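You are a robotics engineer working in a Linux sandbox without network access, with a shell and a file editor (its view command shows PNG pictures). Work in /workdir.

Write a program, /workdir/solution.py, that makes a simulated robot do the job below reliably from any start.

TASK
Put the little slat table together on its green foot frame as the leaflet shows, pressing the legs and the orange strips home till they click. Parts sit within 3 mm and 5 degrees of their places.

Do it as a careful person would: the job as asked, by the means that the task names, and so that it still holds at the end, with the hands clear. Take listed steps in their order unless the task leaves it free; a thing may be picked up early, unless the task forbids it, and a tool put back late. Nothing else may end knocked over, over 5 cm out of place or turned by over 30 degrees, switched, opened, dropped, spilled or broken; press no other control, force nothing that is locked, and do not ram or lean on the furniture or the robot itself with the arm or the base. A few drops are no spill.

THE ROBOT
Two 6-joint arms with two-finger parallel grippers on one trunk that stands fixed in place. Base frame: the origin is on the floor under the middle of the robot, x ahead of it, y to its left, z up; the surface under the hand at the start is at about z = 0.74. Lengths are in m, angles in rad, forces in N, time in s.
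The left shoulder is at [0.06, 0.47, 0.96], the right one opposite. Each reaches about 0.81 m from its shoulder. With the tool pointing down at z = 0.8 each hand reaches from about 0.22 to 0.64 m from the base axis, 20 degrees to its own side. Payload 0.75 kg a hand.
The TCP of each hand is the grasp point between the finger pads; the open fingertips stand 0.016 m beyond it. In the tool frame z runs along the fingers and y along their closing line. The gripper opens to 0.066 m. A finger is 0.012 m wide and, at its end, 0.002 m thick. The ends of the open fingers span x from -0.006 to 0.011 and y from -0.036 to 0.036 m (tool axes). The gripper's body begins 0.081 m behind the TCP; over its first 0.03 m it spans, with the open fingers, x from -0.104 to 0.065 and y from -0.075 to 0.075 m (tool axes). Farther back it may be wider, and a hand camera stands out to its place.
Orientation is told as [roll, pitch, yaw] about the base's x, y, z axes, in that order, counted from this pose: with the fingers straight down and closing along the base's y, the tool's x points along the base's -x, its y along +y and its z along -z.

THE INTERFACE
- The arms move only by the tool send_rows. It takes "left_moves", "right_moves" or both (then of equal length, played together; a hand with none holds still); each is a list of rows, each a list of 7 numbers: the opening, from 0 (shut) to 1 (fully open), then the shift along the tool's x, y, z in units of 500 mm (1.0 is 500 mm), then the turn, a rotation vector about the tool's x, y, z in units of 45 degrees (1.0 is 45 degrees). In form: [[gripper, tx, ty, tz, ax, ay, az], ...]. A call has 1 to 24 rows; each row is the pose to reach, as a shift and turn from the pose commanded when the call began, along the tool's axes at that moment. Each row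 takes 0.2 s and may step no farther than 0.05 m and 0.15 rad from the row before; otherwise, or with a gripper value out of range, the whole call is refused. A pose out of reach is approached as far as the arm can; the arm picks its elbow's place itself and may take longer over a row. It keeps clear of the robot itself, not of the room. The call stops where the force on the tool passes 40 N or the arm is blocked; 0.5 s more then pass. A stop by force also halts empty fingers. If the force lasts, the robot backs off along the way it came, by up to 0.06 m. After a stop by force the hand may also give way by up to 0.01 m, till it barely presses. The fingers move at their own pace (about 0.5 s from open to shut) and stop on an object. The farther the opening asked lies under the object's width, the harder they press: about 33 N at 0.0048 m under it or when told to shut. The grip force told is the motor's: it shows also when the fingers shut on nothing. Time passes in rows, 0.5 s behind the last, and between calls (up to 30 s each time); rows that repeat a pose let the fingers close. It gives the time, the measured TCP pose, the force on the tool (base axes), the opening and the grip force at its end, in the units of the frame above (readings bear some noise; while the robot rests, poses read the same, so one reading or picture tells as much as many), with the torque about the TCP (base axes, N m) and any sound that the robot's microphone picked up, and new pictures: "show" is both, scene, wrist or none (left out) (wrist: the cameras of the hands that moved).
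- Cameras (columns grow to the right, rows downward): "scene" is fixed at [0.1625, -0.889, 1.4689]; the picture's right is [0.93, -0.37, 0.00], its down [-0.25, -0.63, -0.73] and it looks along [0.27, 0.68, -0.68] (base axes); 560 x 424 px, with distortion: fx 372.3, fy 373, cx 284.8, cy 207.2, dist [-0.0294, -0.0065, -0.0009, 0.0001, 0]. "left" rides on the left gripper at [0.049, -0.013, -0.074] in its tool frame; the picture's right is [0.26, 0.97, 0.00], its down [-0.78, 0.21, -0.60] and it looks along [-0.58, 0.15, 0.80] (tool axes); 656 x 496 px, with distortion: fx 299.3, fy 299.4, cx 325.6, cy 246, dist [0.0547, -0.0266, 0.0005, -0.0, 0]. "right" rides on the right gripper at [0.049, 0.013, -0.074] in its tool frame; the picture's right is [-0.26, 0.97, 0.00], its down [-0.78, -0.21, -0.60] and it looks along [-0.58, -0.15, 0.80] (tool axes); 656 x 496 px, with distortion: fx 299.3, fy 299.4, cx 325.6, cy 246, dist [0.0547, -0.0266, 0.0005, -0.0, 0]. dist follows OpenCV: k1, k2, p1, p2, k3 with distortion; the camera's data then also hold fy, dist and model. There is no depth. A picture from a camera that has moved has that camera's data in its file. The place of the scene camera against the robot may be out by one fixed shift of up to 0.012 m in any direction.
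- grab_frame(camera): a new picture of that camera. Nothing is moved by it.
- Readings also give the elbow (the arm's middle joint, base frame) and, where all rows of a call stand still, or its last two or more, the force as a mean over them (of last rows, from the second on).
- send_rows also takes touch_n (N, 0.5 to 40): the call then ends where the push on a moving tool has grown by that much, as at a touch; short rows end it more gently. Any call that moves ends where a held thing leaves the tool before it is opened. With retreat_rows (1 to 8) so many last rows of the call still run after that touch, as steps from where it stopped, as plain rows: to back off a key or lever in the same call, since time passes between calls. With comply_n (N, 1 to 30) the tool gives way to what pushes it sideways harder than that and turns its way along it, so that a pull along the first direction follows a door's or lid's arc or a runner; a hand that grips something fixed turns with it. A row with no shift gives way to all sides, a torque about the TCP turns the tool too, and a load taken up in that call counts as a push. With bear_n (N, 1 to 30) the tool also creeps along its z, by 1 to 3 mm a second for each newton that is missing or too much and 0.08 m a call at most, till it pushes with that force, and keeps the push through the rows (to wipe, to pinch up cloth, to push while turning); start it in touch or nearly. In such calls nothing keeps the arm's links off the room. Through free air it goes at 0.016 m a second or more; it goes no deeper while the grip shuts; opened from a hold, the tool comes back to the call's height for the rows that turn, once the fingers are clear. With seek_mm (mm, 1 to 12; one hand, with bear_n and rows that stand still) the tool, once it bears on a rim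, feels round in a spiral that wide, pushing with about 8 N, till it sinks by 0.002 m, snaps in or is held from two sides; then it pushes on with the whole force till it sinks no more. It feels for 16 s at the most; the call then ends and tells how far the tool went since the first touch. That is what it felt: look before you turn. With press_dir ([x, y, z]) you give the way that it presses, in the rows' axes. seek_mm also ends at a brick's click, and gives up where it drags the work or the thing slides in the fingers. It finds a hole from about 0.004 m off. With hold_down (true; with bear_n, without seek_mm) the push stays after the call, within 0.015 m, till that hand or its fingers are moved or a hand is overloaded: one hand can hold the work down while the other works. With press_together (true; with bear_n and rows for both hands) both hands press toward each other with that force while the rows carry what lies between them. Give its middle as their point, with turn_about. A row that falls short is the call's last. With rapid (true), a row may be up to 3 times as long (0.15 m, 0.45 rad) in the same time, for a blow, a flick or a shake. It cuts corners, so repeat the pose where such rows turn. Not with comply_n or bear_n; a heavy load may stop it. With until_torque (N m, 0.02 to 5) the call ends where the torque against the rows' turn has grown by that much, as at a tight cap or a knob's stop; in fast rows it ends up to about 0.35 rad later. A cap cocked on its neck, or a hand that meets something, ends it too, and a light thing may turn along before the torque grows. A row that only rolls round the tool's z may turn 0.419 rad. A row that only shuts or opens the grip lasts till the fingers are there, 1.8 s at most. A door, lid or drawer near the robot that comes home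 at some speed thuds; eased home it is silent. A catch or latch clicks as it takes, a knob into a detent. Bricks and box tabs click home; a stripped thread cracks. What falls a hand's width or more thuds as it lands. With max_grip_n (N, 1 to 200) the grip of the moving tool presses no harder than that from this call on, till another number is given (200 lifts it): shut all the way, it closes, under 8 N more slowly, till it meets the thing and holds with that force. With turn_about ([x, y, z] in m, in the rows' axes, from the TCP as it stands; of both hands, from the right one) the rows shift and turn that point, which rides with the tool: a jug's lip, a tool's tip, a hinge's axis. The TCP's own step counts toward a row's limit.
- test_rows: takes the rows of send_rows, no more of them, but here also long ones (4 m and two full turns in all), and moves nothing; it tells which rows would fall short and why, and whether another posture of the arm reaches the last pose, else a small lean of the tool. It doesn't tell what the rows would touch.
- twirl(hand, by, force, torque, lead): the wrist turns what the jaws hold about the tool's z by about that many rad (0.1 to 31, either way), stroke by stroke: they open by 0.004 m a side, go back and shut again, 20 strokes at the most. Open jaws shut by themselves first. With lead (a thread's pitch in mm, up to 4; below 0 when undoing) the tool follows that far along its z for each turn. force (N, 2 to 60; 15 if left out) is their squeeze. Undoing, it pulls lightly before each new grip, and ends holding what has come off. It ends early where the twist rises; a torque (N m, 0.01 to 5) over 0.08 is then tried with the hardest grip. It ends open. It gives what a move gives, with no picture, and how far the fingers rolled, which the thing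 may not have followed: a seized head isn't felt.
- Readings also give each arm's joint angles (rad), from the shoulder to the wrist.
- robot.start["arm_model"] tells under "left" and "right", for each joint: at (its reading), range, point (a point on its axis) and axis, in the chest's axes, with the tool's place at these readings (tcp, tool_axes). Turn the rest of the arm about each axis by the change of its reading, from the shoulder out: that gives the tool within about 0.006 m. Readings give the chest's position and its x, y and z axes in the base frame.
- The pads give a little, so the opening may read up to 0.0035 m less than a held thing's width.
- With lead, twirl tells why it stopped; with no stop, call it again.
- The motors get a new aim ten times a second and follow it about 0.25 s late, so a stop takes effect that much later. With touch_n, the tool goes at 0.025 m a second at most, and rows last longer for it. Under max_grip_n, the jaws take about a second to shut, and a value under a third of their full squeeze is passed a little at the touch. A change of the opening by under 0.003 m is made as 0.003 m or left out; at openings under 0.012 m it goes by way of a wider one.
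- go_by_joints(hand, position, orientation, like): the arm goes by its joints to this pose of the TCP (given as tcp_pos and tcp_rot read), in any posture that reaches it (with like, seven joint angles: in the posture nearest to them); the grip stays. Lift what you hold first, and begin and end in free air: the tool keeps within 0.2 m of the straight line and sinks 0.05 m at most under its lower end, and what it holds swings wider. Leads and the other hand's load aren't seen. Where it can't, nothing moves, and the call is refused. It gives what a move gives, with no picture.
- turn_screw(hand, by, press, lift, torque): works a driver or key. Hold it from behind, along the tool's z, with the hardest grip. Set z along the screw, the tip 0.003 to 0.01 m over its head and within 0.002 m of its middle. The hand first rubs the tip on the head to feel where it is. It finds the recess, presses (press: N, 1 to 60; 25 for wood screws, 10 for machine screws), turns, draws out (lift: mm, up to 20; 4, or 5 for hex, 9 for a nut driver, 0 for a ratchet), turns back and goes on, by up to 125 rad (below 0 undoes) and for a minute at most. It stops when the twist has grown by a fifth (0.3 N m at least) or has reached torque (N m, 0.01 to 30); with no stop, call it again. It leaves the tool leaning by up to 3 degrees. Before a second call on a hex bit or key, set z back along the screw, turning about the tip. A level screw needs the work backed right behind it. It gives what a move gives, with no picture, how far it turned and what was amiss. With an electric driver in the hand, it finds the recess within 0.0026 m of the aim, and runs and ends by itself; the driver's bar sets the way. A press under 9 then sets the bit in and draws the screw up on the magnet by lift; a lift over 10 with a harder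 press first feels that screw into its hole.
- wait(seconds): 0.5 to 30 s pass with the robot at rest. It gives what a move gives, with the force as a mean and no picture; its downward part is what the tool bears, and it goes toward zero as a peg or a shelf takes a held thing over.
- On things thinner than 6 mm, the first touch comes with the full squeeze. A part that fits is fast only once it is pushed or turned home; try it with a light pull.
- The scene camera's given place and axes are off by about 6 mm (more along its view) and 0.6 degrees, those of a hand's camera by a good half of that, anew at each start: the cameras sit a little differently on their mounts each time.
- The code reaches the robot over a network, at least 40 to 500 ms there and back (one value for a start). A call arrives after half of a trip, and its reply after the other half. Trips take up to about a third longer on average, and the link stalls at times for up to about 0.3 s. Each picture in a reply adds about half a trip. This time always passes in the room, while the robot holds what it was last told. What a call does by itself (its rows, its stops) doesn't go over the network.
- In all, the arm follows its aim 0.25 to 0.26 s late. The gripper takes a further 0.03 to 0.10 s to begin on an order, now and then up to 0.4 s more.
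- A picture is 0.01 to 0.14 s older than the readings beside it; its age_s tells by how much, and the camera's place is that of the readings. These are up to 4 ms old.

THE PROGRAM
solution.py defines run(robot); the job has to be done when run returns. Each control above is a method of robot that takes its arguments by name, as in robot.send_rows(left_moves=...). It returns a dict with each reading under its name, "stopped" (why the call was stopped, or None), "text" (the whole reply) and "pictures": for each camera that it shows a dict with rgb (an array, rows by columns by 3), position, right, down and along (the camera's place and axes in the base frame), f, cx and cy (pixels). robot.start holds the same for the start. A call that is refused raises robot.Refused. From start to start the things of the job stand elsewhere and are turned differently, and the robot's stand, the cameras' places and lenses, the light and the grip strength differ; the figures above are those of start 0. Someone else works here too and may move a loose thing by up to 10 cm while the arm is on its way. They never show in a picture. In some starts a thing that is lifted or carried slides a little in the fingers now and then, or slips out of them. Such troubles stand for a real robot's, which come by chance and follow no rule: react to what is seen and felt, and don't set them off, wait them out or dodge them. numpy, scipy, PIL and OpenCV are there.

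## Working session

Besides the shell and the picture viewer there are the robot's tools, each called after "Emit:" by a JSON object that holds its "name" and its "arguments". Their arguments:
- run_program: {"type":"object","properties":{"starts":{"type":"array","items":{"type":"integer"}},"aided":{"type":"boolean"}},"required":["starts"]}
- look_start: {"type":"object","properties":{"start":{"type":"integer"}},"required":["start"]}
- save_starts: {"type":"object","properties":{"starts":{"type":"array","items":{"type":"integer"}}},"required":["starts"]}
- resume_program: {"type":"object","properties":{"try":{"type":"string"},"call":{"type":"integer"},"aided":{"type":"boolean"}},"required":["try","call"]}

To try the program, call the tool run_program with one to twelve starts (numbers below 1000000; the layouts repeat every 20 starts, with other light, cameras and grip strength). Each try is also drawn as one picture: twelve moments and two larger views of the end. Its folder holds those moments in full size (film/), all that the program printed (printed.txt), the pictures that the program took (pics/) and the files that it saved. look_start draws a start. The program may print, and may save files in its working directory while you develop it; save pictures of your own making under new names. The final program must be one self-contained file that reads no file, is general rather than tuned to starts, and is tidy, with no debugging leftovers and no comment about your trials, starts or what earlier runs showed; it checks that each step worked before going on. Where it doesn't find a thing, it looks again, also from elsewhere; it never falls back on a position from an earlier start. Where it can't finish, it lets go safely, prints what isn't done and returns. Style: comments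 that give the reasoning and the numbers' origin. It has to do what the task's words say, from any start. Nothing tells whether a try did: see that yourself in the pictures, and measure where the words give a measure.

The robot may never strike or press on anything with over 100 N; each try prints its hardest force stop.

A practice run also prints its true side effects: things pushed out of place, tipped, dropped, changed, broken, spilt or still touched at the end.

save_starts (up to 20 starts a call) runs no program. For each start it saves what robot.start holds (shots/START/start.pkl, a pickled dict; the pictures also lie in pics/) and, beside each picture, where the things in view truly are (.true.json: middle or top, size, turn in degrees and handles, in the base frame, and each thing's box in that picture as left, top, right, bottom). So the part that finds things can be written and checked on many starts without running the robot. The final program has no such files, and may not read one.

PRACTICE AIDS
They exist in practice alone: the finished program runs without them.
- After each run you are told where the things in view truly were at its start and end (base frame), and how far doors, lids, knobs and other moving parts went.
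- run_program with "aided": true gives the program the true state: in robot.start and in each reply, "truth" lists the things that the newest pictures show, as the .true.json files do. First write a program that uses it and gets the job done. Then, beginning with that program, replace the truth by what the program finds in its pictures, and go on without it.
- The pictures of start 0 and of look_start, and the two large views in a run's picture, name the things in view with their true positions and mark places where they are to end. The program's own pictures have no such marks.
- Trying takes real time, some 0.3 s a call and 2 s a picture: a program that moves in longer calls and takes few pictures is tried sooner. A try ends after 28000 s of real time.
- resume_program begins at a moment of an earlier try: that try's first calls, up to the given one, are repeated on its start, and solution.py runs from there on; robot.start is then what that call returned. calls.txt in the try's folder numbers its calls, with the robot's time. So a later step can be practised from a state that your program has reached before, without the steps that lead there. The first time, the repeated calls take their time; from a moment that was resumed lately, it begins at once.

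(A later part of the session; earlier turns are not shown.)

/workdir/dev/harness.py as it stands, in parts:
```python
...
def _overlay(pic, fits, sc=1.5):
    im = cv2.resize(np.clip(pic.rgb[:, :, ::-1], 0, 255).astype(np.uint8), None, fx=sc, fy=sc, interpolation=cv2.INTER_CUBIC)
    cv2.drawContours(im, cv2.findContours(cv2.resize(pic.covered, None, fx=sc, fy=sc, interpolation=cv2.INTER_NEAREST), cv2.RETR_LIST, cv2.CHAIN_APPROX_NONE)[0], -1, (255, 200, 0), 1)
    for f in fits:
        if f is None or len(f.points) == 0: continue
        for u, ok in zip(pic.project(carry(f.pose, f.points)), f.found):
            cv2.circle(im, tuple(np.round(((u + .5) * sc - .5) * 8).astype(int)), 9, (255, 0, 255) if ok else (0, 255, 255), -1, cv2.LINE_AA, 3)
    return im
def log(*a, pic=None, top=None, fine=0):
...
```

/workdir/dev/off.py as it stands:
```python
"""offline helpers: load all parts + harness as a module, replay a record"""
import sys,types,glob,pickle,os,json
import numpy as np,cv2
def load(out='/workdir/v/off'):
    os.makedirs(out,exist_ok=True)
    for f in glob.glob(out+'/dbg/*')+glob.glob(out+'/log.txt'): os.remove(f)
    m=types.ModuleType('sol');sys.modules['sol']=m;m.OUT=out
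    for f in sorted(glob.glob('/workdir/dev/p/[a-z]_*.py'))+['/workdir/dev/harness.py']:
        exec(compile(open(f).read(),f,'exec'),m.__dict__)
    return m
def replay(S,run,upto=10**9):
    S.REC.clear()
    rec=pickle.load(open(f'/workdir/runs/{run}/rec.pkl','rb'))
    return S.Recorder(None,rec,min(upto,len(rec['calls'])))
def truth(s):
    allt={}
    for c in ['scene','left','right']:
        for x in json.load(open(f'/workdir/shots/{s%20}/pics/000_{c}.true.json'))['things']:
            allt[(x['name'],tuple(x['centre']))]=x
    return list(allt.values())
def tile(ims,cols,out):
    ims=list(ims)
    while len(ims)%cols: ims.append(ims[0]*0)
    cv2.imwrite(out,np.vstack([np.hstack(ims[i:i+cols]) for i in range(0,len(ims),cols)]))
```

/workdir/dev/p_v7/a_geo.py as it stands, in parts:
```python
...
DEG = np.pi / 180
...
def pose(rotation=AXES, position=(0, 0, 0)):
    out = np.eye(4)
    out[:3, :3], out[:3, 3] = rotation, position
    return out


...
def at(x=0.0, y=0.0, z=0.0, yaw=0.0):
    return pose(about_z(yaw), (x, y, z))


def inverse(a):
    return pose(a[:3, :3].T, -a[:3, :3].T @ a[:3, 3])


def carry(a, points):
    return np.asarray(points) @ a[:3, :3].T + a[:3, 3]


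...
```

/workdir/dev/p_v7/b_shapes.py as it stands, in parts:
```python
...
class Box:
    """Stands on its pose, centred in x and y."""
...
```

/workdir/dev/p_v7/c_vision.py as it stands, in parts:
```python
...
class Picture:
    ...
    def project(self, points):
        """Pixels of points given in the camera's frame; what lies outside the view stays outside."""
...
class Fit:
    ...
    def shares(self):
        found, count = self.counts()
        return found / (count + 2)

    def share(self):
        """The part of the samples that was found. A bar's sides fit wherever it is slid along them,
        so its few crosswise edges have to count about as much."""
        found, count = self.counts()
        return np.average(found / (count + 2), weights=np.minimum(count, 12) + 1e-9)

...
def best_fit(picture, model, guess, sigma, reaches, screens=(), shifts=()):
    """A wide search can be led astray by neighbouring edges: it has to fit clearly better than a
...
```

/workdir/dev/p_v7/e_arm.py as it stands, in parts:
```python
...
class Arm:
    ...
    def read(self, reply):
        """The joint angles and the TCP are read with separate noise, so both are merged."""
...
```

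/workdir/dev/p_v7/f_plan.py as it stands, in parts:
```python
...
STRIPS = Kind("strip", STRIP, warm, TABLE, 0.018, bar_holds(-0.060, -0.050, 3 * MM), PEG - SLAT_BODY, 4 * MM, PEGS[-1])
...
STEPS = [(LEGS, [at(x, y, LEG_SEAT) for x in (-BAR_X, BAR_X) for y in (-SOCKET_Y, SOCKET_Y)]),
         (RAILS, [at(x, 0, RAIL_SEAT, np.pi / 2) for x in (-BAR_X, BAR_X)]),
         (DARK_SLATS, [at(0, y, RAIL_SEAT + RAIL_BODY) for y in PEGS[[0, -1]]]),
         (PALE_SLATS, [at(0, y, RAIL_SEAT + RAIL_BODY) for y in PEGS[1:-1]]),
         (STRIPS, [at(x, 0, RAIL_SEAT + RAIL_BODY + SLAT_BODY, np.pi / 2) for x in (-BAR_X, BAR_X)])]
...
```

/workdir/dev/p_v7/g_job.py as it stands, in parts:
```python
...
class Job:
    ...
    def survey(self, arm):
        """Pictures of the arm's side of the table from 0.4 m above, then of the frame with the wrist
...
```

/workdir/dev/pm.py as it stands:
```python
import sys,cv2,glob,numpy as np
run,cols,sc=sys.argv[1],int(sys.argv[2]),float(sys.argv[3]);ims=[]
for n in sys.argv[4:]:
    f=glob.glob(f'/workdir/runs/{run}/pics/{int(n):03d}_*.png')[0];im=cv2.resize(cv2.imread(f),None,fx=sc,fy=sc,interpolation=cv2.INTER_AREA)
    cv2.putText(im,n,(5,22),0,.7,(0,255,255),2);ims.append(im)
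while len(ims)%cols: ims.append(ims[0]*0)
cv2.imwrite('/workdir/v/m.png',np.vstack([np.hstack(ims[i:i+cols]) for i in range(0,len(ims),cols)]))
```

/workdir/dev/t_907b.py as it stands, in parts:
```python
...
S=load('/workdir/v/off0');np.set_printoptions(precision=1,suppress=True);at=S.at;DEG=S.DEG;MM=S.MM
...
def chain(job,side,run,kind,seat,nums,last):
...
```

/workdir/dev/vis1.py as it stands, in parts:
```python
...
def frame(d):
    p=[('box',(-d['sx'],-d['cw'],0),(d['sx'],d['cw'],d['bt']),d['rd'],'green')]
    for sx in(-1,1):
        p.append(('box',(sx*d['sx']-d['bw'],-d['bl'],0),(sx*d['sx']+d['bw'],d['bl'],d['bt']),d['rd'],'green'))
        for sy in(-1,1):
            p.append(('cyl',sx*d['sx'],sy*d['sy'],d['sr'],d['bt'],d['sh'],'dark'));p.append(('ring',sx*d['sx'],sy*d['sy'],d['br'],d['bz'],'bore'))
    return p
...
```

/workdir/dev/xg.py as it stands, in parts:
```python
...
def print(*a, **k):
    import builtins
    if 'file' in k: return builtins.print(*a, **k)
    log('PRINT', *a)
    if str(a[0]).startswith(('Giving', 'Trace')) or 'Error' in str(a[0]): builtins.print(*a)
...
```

```bash
cd /workdir; ls runs/046_start915/pics | grep right.png | tail -42 | tr '\n' ' '; python dev/pm.py 046_start915 3 0.8 513 517 530 532 534 540 544 550 554; ls v/off0; sed -n 1,30p dev/ev.py
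```

```text
226_right.png 229_right.png 231_right.png 237_right.png 240_right.png 254_right.png 257_right.png 262_right.png 265_right.png 267_right.png 269_right.png 275_right.png 277_right.png 284_right.png 288_right.png 487_right.png 489_right.png 491_right.png 497_right.png 500_right.png 513_right.png 517_right.png 530_right.png 532_right.png 534_right.png 540_right.png 544_right.png 550_right.png 554_right.png 595_right.png 597_right.png 607_right.png 620_right.png 627_right.png 629_right.png 632_right.png 634_right.png 636_right.png 639_right.png 641_right.png 643_right.png 645_right.png dbg
import sys;sys.path.insert(0,'/workdir/dev')
from off import *
NAME={'rail':'pegged rail','strip':'keeper strip','holder':'leg holder','frame':'foot frame','leg':'table leg'}
def true_places(S,s):
    T=truth(s);out={}
    for x in T:
        yaw=x['yaw']+(90 if x['name'] in('pegged rail','keeper strip') else 0)
        out.setdefault(x['name'],[]).append(S.at(x['centre'][0],x['centre'][1],x['centre'][2]-x['size'][2]/2,yaw*S.DEG))
    L=out['table leg'];c=np.mean([p[:3,3] for p in L],0);out['leg holder']=[S.at(c[0],c[1],0.74,S.heading(L[0]))]
    return out
def err(S,tp,name,place):
    c=tp[NAME.get(name,name)];t=min(c,key=lambda p:np.linalg.norm(p[:2,3]-place[:2,3]))
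    return (place[:2,3]-t[:2,3])*1000,((S.heading(place)-S.heading(t))/S.DEG+90)%180-90,t
```

View /workdir/v/m.png

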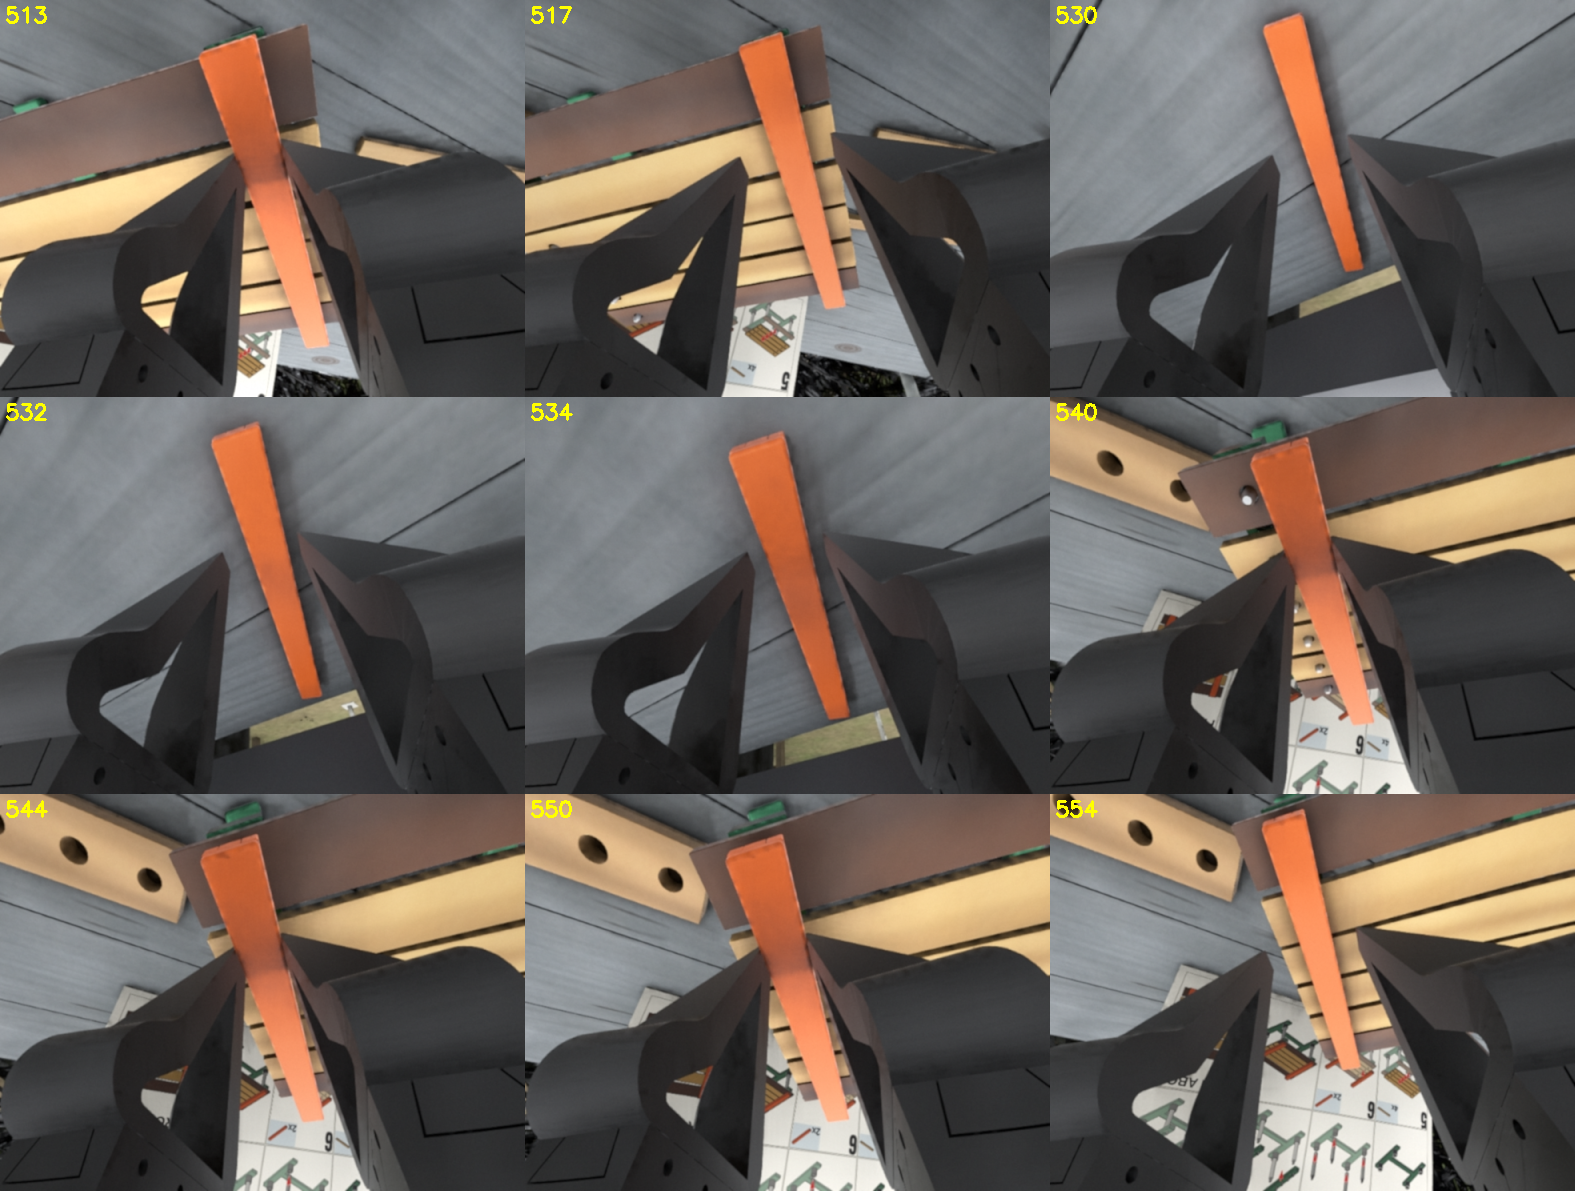

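```bash
cd /workdir; cat > dev/t_915.py <<'E'
from t_907b import *
run='046_start915';job,_=survey(S,run);arm=job.right
for yaw in (130,):
  F=at(.432,.001,S.TABLE,yaw*DEG)
  seats=S.STEPS[4][1]
  job.frame.place=F;job.built=[(k,s) for k,ss in S.STEPS[:4] for s in ss]
  order=sorted(seats,key=lambda s:-np.linalg.norm((F@s)[:3,3]-arm.shoulder))
  chain(job,'right',run,S.STRIPS,order[0],(497,500,513),(517,))
  job.built.append((S.STRIPS,order[0]))
  chain(job,'right',run,S.STRIPS,order[1],(540,544,550),(554,))
print(open('/workdir/v/off0/log.txt').read())
E
cd dev; python t_915.py 2>&1 | tail -60; cat off.py; cat harness.py
```

```text
#1 -- 497 
#1 in hand strip 149 [77.1 91.7 62.5  0. ] [ 0.   0.3 -0.1 -5.2 -0.5  5.2] [001]
#1 table 362 [53.5 48.  63.8 25. ] [-5.9 -4.8  2.3  0.5 -5.1 10. ] [002]
#1    holes [  0.2 -19.9  17.4   0.2 -21.3  16.5] frame [ 439.5   -0.4  742.3    6.1   -2.1 2278.9] 
#1 -- 500 
#1 in hand strip 149 [77.9 93.4 62.5  0. ] [ 0.   0.   0.2 -5.4  1.4 -0.2] [003]
#1 table 265 [60.4 51.2 69.6  0. ] [ 0.5  0.   0.1  1.  -0.1 -2.1] [004]
#1    holes [-0.6 -0.   5.  -0.7 -0.   2.4] frame [ 439.2   -0.1  742.4    6.7   -1.  2276.8] 
#1 -- 513 
#1 in hand strip 150 [78.4 94.3 62.5  0. ] [-0.  -0.   0.1 -4.2 -4.8 -3.1] [005]
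#1 table 255 [64.6 62.6 66.7  0. ] [ 0.  -1.  -0.6 -5.5  2.7 -1.1] [006]
#1    holes [ 0.1 -0.2 -3.4  0.1 -0.6 -2.4] frame [ 439.9    0.5  741.9    0.7   -5.8 2275.7] 
#1 table 429 [71.  66.6 78.9 50. ] [-1.6 -0.2  0.6 -0.5  7.5 -5.1] [007]
#1 sits strip 180 [80.3 98.  62.5  0. ] [-0.3 -0.2  3.9 -0.3  0.1  1.7] [008]
#1 -- 517 True frame [ 441.1   -0.6  742.5   -8.    -2.4 2270.6] 
#1 -- 540 
#1 in hand strip 149 [89.1 87.6 90.6  0. ] [ 0.1  0.2 -0.2 -6.4 -1.4 -2. ] [009]
#1 table 351 [59.3 59.6 59.   0. ] [ 0.3  0.3  0.9  2.1  2.  -0.9] [010]
#1    holes [-2.2 22.4 13.4 -2.2 23.6 10.5] frame [ 440.7   -0.6  740.9   -1.1    3.5 2269.7] 
#1 -- 544 
#1 in hand strip 147 [83.  94.1 71.9  0. ] [-0.1  0.   0.2 -6.8  1.4  0.2] [011]
#1 table 184 [57.6 47.1 68.   0. ] [ 0.2 -0.   0.3 -0.3 -0.4  0.8] [012]
#1    holes [-0.4 -0.3  4.2 -0.4 -0.5  4.2] frame [ 440.6   -0.4  741.2   -0.8    2.9 2270.5] 
#1 -- 550 
#1 in hand strip 148 [78.3 94.2 62.5  0. ] [-0.   0.   0.1 -3.9  2.1 -0. ] [013]
#1 table 184 [57.3 48.6 66.   0. ] [0.  0.2 0.1 1.1 0.3 0.6] [014]
#1    holes [ 0.7 -0.   0.5  0.7  0.5  0.2] frame [ 440.4   -0.5  741.3   -0.6    4.3 2271.1] 
#1 table 304 [72.4 66.5 78.3  0. ] [-0.1 -0.2  0.1 -3.2 -2.8  1.6] [015]
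#1 sits strip 130 [79.3 96.1 62.5  0. ] [-0.5  0.6  5.9 -0.6 -1.6  2.1] [016]
#1 -- 554 True frame [ 440.5   -0.5  741.4    1.    -0.8 2272.7] 

"""offline helpers: load all parts + harness as a module, replay a record"""
import sys,types,glob,pickle,os,json
import numpy as np,cv2
def load(out='/workdir/v/off'):
    os.makedirs(out,exist_ok=True)
    for f in glob.glob(out+'/dbg/*')+glob.glob(out+'/log.txt'): os.remove(f)
    m=types.ModuleType('sol');sys.modules['sol']=m;m.OUT=out
    for f in sorted(glob.glob('/workdir/dev/p/[a-z]_*.py'))+['/workdir/dev/harness.py']:
        exec(compile(open(f).read(),f,'exec'),m.__dict__)
    return m
def replay(S,run,upto=10**9):
    S.REC.clear()
    rec=pickle.load(open(f'/workdir/runs/{run}/rec.pkl','rb'))
    return S.Recorder(None,rec,min(upto,len(rec['calls'])))
def truth(s):
    allt={}
    for c in ['scene','left','right']:
        for x in json.load(open(f'/workdir/shots/{s%20}/pics/000_{c}.true.json'))['things']:
            allt[(x['name'],tuple(x['centre']))]=x
    return list(allt.values())
def tile(ims,cols,out):
    ims=list(ims)
    while len(ims)%cols: ims.append(ims[0]*0)
    cv2.imwrite(out,np.vstack([np.hstack(ims[i:i+cols]) for i in range(0,len(ims),cols)]))
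# ---- development harness (not part of the final program)
import pickle, os, time, traceback
np.set_printoptions(precision=3, formatter={'float': lambda v: '%.1f' % v}, suppress=True, linewidth=200)
REC = []; NPIC = [0]; OUT = globals().get('OUT', '.'); QUIET = [False]
def _overlay(pic, fits, sc=1.5):
    im = cv2.resize(np.clip(pic.rgb[:, :, ::-1], 0, 255).astype(np.uint8), None, fx=sc, fy=sc, interpolation=cv2.INTER_CUBIC)
    cv2.drawContours(im, cv2.findContours(cv2.resize(pic.covered, None, fx=sc, fy=sc, interpolation=cv2.INTER_NEAREST), cv2.RETR_LIST, cv2.CHAIN_APPROX_NONE)[0], -1, (255, 200, 0), 1)
    for f in fits:
        if f is None or len(f.points) == 0: continue
        for u, ok in zip(pic.project(carry(f.pose, f.points)), f.found):
            cv2.circle(im, tuple(np.round(((u + .5) * sc - .5) * 8).astype(int)), 9, (255, 0, 255) if ok else (0, 255, 255), -1, cv2.LINE_AA, 3)
    return im
def log(*a, pic=None, top=None, fine=0):
    if fine == 2:
        with open(OUT + '/drive.pkl', 'ab') as f: pickle.dump(a, f)
        return
    tag = ''
    if pic is not None or top is not None:
        NPIC[0] += 1; tag = f'[{NPIC[0]:03d}]'; os.makedirs(OUT + '/dbg', exist_ok=True)
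        im = _overlay(pic[0], pic[1:]) if pic is not None else cv2.resize(np.clip(top.rgb[::-1, ::-1, ::-1], 0, 255).astype(np.uint8), None, fx=2, fy=2)
        cv2.imwrite(f'{OUT}/dbg/{NPIC[0]:03d}.jpg', im)
        if pic is not None:
            P = pic[0]
            with open(f'{OUT}/dbg/{NPIC[0]:03d}.pkl', 'wb') as f: pickle.dump(dict(what=a[:2], call=max(i for i, r in enumerate(REC) if r and r[0] == 'grab_frame'), covered=np.packbits(P.covered), camera=P.arm.camera(P), eye=P.arm.eye, width=P.width, poses=[x.pose for x in pic[1:]], args=[_plain(getattr(x, 'args', None)) for x in pic[1:]]), f)
    with open(OUT + '/log.txt', 'a') as f: print(f'#{len(REC)}', *a, tag, file=f)
class Recorder:
    """Records all replies; the first ones may come from an earlier record."""
    def __init__(self, robot, earlier=None, upto=0):
        self.robot, self.earlier, self.upto = robot, earlier, upto
        self.start = earlier['start'] if earlier else robot.start
        self.Refused = getattr(robot, 'Refused', Exception)
    def __getattr__(self, name):
        def call(**kw):
            if self.earlier and len(REC) < self.upto:
                n, k, r = self.earlier['calls'][len(REC)]
                assert n == name, (len(REC), n, name)
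            else:
                r = getattr(self.robot, name)(**kw)
            REC.append((name, kw, r))
            if r.get('stopped'): log('STOPPED', r['stopped'][:200])
            snd = [l for l in r['text'].split('\n') if 'sound' in l.lower() or 'heard' in l.lower()]
            if snd: log('SOUND', snd)
            return r
        return call
class _P(pickle.Pickler):
    def persistent_id(self, o):
        if isinstance(o, Recorder) or o is ROBOT[0]: return '@robot'
        for i, (_, seats) in enumerate(STEPS):
            for j, seat in enumerate(seats):
                if o is seat: return f'@seat {i} {j}'
        if isinstance(o, (type, Kind)) or callable(o):
            for k, v in globals().items():
                if v is o and k not in ('np', 'cv2'): return k
class _U(pickle.Unpickler):
    def persistent_load(self, k): return ROBOT[0] if k == '@robot' else STEPS[int(k.split()[1])][1][int(k.split()[2])] if k.startswith('@seat') else globals()[k]
ROBOT = [0]
def checkpoint(job):
    os.makedirs(OUT + '/ck', exist_ok=True); log('CHECKPOINT')
    with open(f'{OUT}/ck/{len(REC)}.pkl', 'wb') as f: _P(f).dump(job)
def restore(run, call):
    """the job as it was at that call of an earlier try"""
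    with open(f'/workdir/runs/{run}/ck/{call}.pkl', 'rb') as f: job = _U(f).load()
    REC.extend([None] * call); return job
def dev_run(robot, body):
    ROBOT[0] = rec = Recorder(robot); t = time.time()
    try: body(rec)
    except BaseException:
        log(traceback.format_exc()); print(traceback.format_exc()[-400:])
    log('END', round(time.time() - t))
    pickle.dump({'start': rec.start, 'calls': REC}, open('rec.pkl', 'wb'))
_fit_model = fit_model
def fit_model(picture, model, guess, sigma, reach, screens=()):
    fit = _fit_model(picture, model, guess, sigma, reach, screens); fit.args = (model, guess, sigma, reach, screens); return fit
def tr(arm, names, above=0.0):
    T = arm.reply.get('truth') or []
    for x in (T if isinstance(T, list) else T.get('things', [])):
        if any(n in x['name'] for n in names) and x['centre'][2] > above: log('   truth', x['name'], np.array(x['centre']) * 1000, x.get('yaw'))
def _plain(a):
    if a is None: return None
    f = lambda m: [(type(s).__name__, s.__dict__) for s in m]
    return (f(a[0]), a[1], a[2], a[3], f(a[4]))
```

```bash
cd /workdir; python - <<'E'
import cv2,numpy as np
ims=[cv2.imread(f'v/off0/dbg/{n:03d}.jpg')[0:560,150:750] for n in (7,8,14,13,15,16)]
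cv2.imwrite('v/m.png',np.vstack([np.hstack(ims[:3]),np.hstack(ims[3:])]))
E
```

```text
(no output)
```

View /workdir/v/m.png

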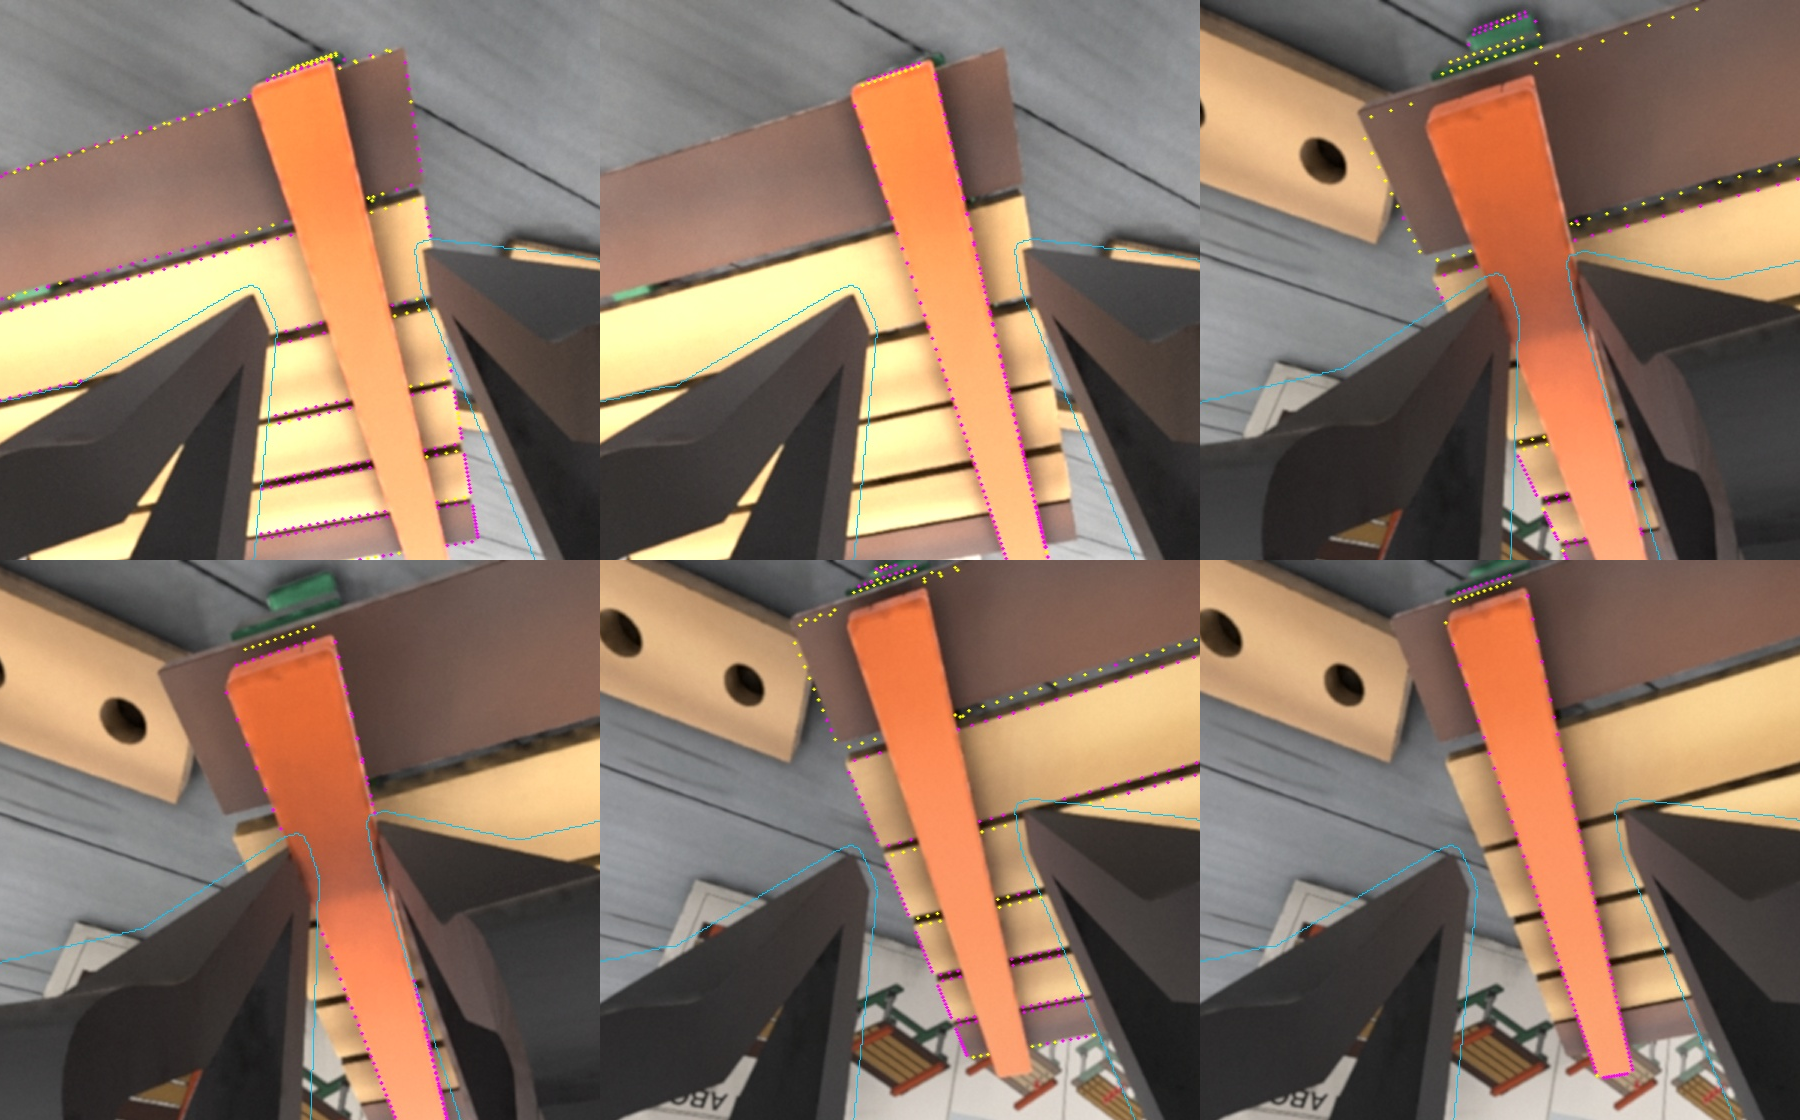

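```bash
cd /workdir/dev; cat t_strip.py t_ends.py t_strip0.py | head -120; ls ../runs | awk -F_ '{print $1}' | uniq -c | tr '\n' ' '; ls -d ../runs/*/dbg | wc -l; du -sh ../runs
```

```text
import sys,re;sys.path.insert(0,'/workdir/dev')
from ev import *
S=load('/workdir/v/off'+sys.argv[1]);np.set_printoptions(precision=2,suppress=True,formatter=None)
D=pickle.load(open('/tmp/strips.pkl','rb'))
D=[x for i,x in enumerate(D) if x[2]['what'][0]=='sits' or i%3==0]
mk=lambda m:[getattr(S,n)(**k) for n,k in m]
REACH={'sits':(3,8,24),'look':(8,24),'in hand':(3,10,32)}
def fit(d,p,gain):
    pic=S.Picture({**p,'rgb':np.clip(p['rgb']*gain,0,255)});pic.covered=np.unpackbits(d['covered'])[:pic.covered.size].reshape(pic.covered.shape)
    m,guess,sigma,reach,screens=d['args'][0];m=mk(m)
    f=S.best_fit(pic,m,guess,sigma,REACH[d['what'][0]],mk(screens))
    return f,S.carry(f.pose@m[0].place,S.STRIPS.holes),pic
S.BURNT=0;ref=[fit(d,p,1.0)[1] for _,_,d,p in D]
for gain in map(float,sys.argv[2:]):
  for b in (0,0.3,0.5):
    S.BURNT=b;res={}
    for (run,n,d,p),r in zip(D,ref):
        f,h,pic=fit(d,p,gain);m=mk(d['args'][0][0]);R=(f.pose@m[0].place)[:3,:3]
        res.setdefault(d['what'][0],[]).append([f.share(),f.shares()[:2].min(),*(np.abs((h-r)@R).max(0)*1000)])
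    for k,v in res.items():
        v=np.array(v);print(gain,b,k.ljust(8),len(v),'share',np.percentile(v[:,0],[0,5,25,50]),'min',np.percentile(v[:,1],[0,5,50]),'dx',np.percentile(v[:,2],[50,90,100]),'dy',np.percentile(v[:,3],[50,90,100]),'dz',np.percentile(v[:,4],[50,90,100]),flush=True)
import pickle,numpy as np
np.set_printoptions(precision=2,suppress=True)
D=pickle.load(open('/tmp/ends0.pkl','rb'))+pickle.load(open('/tmp/ends1.pkl','rb'))
for gain in (1,1.4):
  for what in sorted({d['what'] for d in D}):
    v=[];low=[]
    for d in D:
        if d['what']!=what or d['gain']!=gain or d['share']<.35 or d['shares'][:2].min()<.15: continue
        x=d['points'][:,0]*np.sign(d['eye'][0]);cross=np.abs(d['along'][:,1])>.99;L=d['size'][0]/2
        g=[cross&(x>L-.001),cross&(x<-L+.001),~cross&(x>L-.025),~cross&(x<-L+.025)]
        v.append([d['found'][m].sum() if m.sum()>=8 else np.nan for m in g])
        if v[-1][0]<6: low.append((d['run'][-3:],d['n'],int(v[-1][0]),int(g[0].sum())))
    v=np.array(v,float)
    print(gain,' '.join(what).ljust(18),len(v),*[f'| {n} {np.isnan(v[:,i]).sum()} {np.nanpercentile(v[:,i],[0,2,10])}' for i,n in enumerate(('near','far','nside','fside'))],low[:6])
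# collects the strip pictures and fits of the logged tries
import sys,re;sys.path.insert(0,'/workdir/dev')
from ev import *
S=load('/workdir/v/off0');out=[]
for run in sorted(d for p in ('019_*','020_*','022_*') for d in glob.glob('/workdir/runs/'+p)):
    try: R=pickle.load(open(run+'/rec.pkl','rb'))['calls']
    except Exception as e: print(run,e);continue
    for f in sorted(glob.glob(run+'/dbg/*.pkl')):
        try: d=pickle.load(open(f,'rb'))
        except Exception as e: continue
        if len(d['what'])>1 and d['what'][1]=='strip' and d['what'][0] in('look','in hand','sits') and d['args'][0]:
            r=R[d['call']][2];p=dict(list(r['pictures'].values())[0]);p={k:p[k] for k in('rgb','f','fy','cx','cy','dist')}
            out.append((os.path.basename(run),os.path.basename(f)[:-4],d,p))
print(len(out));pickle.dump(out,open('/tmp/strips.pkl','wb'))
print(out[0][2]['args'])
      1 002       1 003       2 004       2 005       2 006       1 007       1 008       2 009       2 010       6 011       2 012       1 013       1 014       1 015       1 016       1 017       1 018       6 019      12 020       1 021      12 022      12 023       3 024       1 025       1 026       1 027       1 028       1 029      12 030       1 031       1 032      12 033      12 034      12 035       6 036       1 037       1 038       1 039       1 040       6 041       1 042       1 043       1 044       1 045      12 046       1 047       1 048 73
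15G	../runs
```

```bash
cd /workdir/dev; nproc; free -g | head -2; ls -la /tmp/strips.pkl; for p in 019 020 022 023 030 033 034; do echo $p $(ls -d ../runs/${p}_*/dbg 2>/dev/null | wc -l); done
sed -i "s/('019_\*','020_\*','022_\*')/('019_*','020_*','022_*','023_*','030_*','033_*','034_*')/" t_strip0.py; time python t_strip0.py | cut -c1-400
```

```text
2
               total        used        free      shared  buff/cache   available
Mem:               3           0           3           0           0           3
-rw-r--r-- 1 agent agent 441736284 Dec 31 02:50 /tmp/strips.pkl
019 6
020 12
022 12
023 0
030 0
033 0
034 0
/workdir/runs/023_start402 [Errno 2] No such file or directory: '/workdir/runs/023_start402/rec.pkl'
/workdir/runs/023_start403 [Errno 2] No such file or directory: '/workdir/runs/023_start403/rec.pkl'
/workdir/runs/023_start405 [Errno 2] No such file or directory: '/workdir/runs/023_start405/rec.pkl'
/workdir/runs/023_start406 [Errno 2] No such file or directory: '/workdir/runs/023_start406/rec.pkl'
/workdir/runs/023_start408 [Errno 2] No such file or directory: '/workdir/runs/023_start408/rec.pkl'
/workdir/runs/023_start409 [Errno 2] No such file or directory: '/workdir/runs/023_start409/rec.pkl'
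/workdir/runs/023_start411 [Errno 2] No such file or directory: '/workdir/runs/023_start411/rec.pkl'
/workdir/runs/023_start412 [Errno 2] No such file or directory: '/workdir/runs/023_start412/rec.pkl'
/workdir/runs/023_start414 [Errno 2] No such file or directory: '/workdir/runs/023_start414/rec.pkl'
/workdir/runs/023_start415 [Errno 2] No such file or directory: '/workdir/runs/023_start415/rec.pkl'
/workdir/runs/023_start416 [Errno 2] No such file or directory: '/workdir/runs/023_start416/rec.pkl'
/workdir/runs/023_start418 [Errno 2] No such file or directory: '/workdir/runs/023_start418/rec.pkl'
/workdir/runs/030_start500 [Errno 2] No such file or directory: '/workdir/runs/030_start500/rec.pkl'
/workdir/runs/030_start501 [Errno 2] No such file or directory: '/workdir/runs/030_start501/rec.pkl'
/workdir/runs/030_start504 [Errno 2] No such file or directory: '/workdir/runs/030_start504/rec.pkl'
/workdir/runs/030_start507 [Errno 2] No such file or directory: '/workdir/runs/030_start507/rec.pkl'
/workdir/runs/030_start510 [Errno 2] No such file or directory: '/workdir/runs/030_start510/rec.pkl'
/workdir/runs/030_start512 [Errno 2] No such file or directory: '/workdir/runs/030_start512/rec.pkl'
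/workdir/runs/030_start513 [Errno 2] No such file or directory: '/workdir/runs/030_start513/rec.pkl'
/workdir/runs/030_start515 [Errno 2] No such file or directory: '/workdir/runs/030_start515/rec.pkl'
/workdir/runs/030_start516 [Errno 2] No such file or directory: '/workdir/runs/030_start516/rec.pkl'
/workdir/runs/030_start517 [Errno 2] No such file or directory: '/workdir/runs/030_start517/rec.pkl'
/workdir/runs/030_start519 [Errno 2] No such file or directory: '/workdir/runs/030_start519/rec.pkl'
/workdir/runs/030_start522 [Errno 2] No such file or directory: '/workdir/runs/030_start522/rec.pkl'
/workdir/runs/033_start603 [Errno 2] No such file or directory: '/workdir/runs/033_start603/rec.pkl'
/workdir/runs/033_start605 [Errno 2] No such file or directory: '/workdir/runs/033_start605/rec.pkl'
/workdir/runs/033_start606 [Errno 2] No such file or directory: '/workdir/runs/033_start606/rec.pkl'
/workdir/runs/033_start608 [Errno 2] No such file or directory: '/workdir/runs/033_start608/rec.pkl'
/workdir/runs/033_start609 [Errno 2] No such file or directory: '/workdir/runs/033_start609/rec.pkl'
/workdir/runs/033_start610 [Errno 2] No such file or directory: '/workdir/runs/033_start610/rec.pkl'
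/workdir/runs/033_start611 [Errno 2] No such file or directory: '/workdir/runs/033_start611/rec.pkl'
/workdir/runs/033_start614 [Errno 2] No such file or directory: '/workdir/runs/033_start614/rec.pkl'
/workdir/runs/033_start615 [Errno 2] No such file or directory: '/workdir/runs/033_start615/rec.pkl'
/workdir/runs/033_start618 [Errno 2] No such file or directory: '/workdir/runs/033_start618/rec.pkl'
/workdir/runs/033_start619 [Errno 2] No such file or directory: '/workdir/runs/033_start619/rec.pkl'
/workdir/runs/033_start620 [Errno 2] No such file or directory: '/workdir/runs/033_start620/rec.pkl'
/workdir/runs/034_start701 [Errno 2] No such file or directory: '/workdir/runs/034_start701/rec.pkl'
/workdir/runs/034_start702 [Errno 2] No such file or directory: '/workdir/runs/034_start702/rec.pkl'
/workdir/runs/034_start704 [Errno 2] No such file or directory: '/workdir/runs/034_start704/rec.pkl'
/workdir/runs/034_start707 [Errno 2] No such file or directory: '/workdir/runs/034_start707/rec.pkl'
/workdir/runs/034_start711 [Errno 2] No such file or directory: '/workdir/runs/034_start711/rec.pkl'
/workdir/runs/034_start712 [Errno 2] No such file or directory: '/workdir/runs/034_start712/rec.pkl'
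/workdir/runs/034_start713 [Errno 2] No such file or directory: '/workdir/runs/034_start713/rec.pkl'
/workdir/runs/034_start715 [Errno 2] No such file or directory: '/workdir/runs/034_start715/rec.pkl'
/workdir/runs/034_start716 [Errno 2] No such file or directory: '/workdir/runs/034_start716/rec.pkl'
/workdir/runs/034_start717 [Errno 2] No such file or directory: '/workdir/runs/034_start717/rec.pkl'
/workdir/runs/034_start735 [Errno 2] No such file or directory: '/workdir/runs/034_start735/rec.pkl'
/workdir/runs/034_start748 [Errno 2] No such file or directory: '/workdir/runs/034_start748/rec.pkl'
433
[([('Box', {'place': array([[1.0, -0.0, 0.0, 0.0],
       [0.0, 1.0, 0.0, 0.0],
       [0.0, 0.0, 1.0, 0.0],
       [0.0, 0.0, 0.0, 1.0]]), 'size': (0.204, 0.018, 0.012), 'cue': 'orange', 'rounding': 0.0})], array([[0.3, 1.0, -0.0, 0.0],
       [0.8, -0.2, 0.6, -0.0],
       [0.6, -0.2, -0.8, 0.2],
       [0.0, 0.0, 0.0, 1.0]]), array([0.0, 0.0, 0.0, 0.0, 0.0, 0.0]), 8, [])]
real	0m13.926s
user	0m2.153s
sys	0m2.606s
```

```bash
cd /workdir/dev; cat > t_crease.py <<'E'
import sys,re;sys.path.insert(0,'/workdir/dev')
from ev import *
S=load('/workdir/v/off1');np.set_printoptions(precision=2,suppress=True,formatter=None)
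D=pickle.load(open('/tmp/strips.pkl','rb'))
mk=lambda m:[getattr(S,n)(**k) for n,k in m]
REACH={'sits':(3,8,24),'look':(8,24),'in hand':(3,10,32)}
edges0=S.Box.edges
def no_crease(self,eye):
    return (e for e in edges0(self,eye) if not(self.cue=='orange' and e[3]=='crease'))
def fit(d,p,gain=1):
    pic=S.Picture({**p,'rgb':np.clip(p['rgb']*gain,0,255)});pic.covered=np.unpackbits(d['covered'])[:pic.covered.size].reshape(pic.covered.shape)
    m,guess,sigma,reach,screens=d['args'][0];m=mk(m)
    f=S.best_fit(pic,m,guess,sigma,REACH[d['what'][0]],mk(screens))
    return f,f.pose@m[0].place,pic
res={};big=[]
for run,n,d,p in D:
    S.Box.edges=edges0;f0,p0,pic=fit(d,p)
    S.Box.edges=no_crease;f1,p1,_=fit(d,p)
    dd=(S.carry(S.inverse(p0)@p1,S.STRIPS.holes)-S.STRIPS.holes)*1000
    res.setdefault(d['what'][0],[]).append([f0.share(),f1.share(),dd[0,0],np.abs(dd[:,1]).max(),np.abs(dd[:,2]).max(),f1.shares()[:2].min()])
    if abs(dd[0,0])>1:
        end=pic.project(S.carry(p1,[np.sign(S.inverse(p1)[0,3])*.102,0,.006])).round().astype(int)
        crop=lambda f:cv2.getRectSubPix(S._overlay(pic,[f],3),(200,130),tuple(map(float,end*3)))
        im=np.vstack([crop(f0),crop(f1)]);cv2.putText(im,f'{run[-3:]} {n} {d["what"][0]} {dd[0,0]:.1f}',(2,14),0,.5,(255,255,255),1);big.append(im)
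for k,v in res.items():
    v=np.array(v);print(k.ljust(8),len(v),'share',np.percentile(v[:,0],[0,5,50]),np.percentile(v[:,1],[0,5,50]),'dx',np.percentile(v[:,2],[0,5,25,50,75,95,100]),'dy',np.percentile(v[:,3],[50,90,100]),'dz',np.percentile(v[:,4],[50,90,100]),'min',np.percentile(v[:,5],[0,5]))
print(len(big));tile(big[:36],9,'/workdir/v/m.png')
E
time python t_crease.py
```

```text
look     176 share [0.   0.75 0.92] [0.   0.9  0.94] dx [-0.13 -0.05 -0.    0.01  0.06  0.61  1.1 ] dy [0.07 0.23 0.58] dz [0.34 0.93 1.99] min [0.   0.82]
in hand  204 share [0.41 0.62 0.85] [0.51 0.72 0.91] dx [-0.6  -0.08 -0.01  0.    0.04  0.65  1.78] dy [0.05 0.19 1.55] dz [0.29 0.89 7.02] min [0.08 0.64]
sits     53 share [0.7  0.75 0.93] [0.65 0.85 0.94] dx [-0.57 -0.23 -0.    0.05  0.21  1.2   1.86] dy [0.04 0.1  0.14] dz [1.95 3.5  4.39] min [0.42 0.76]
8
real	0m28.914s
user	0m28.861s
sys	0m0.248s
```

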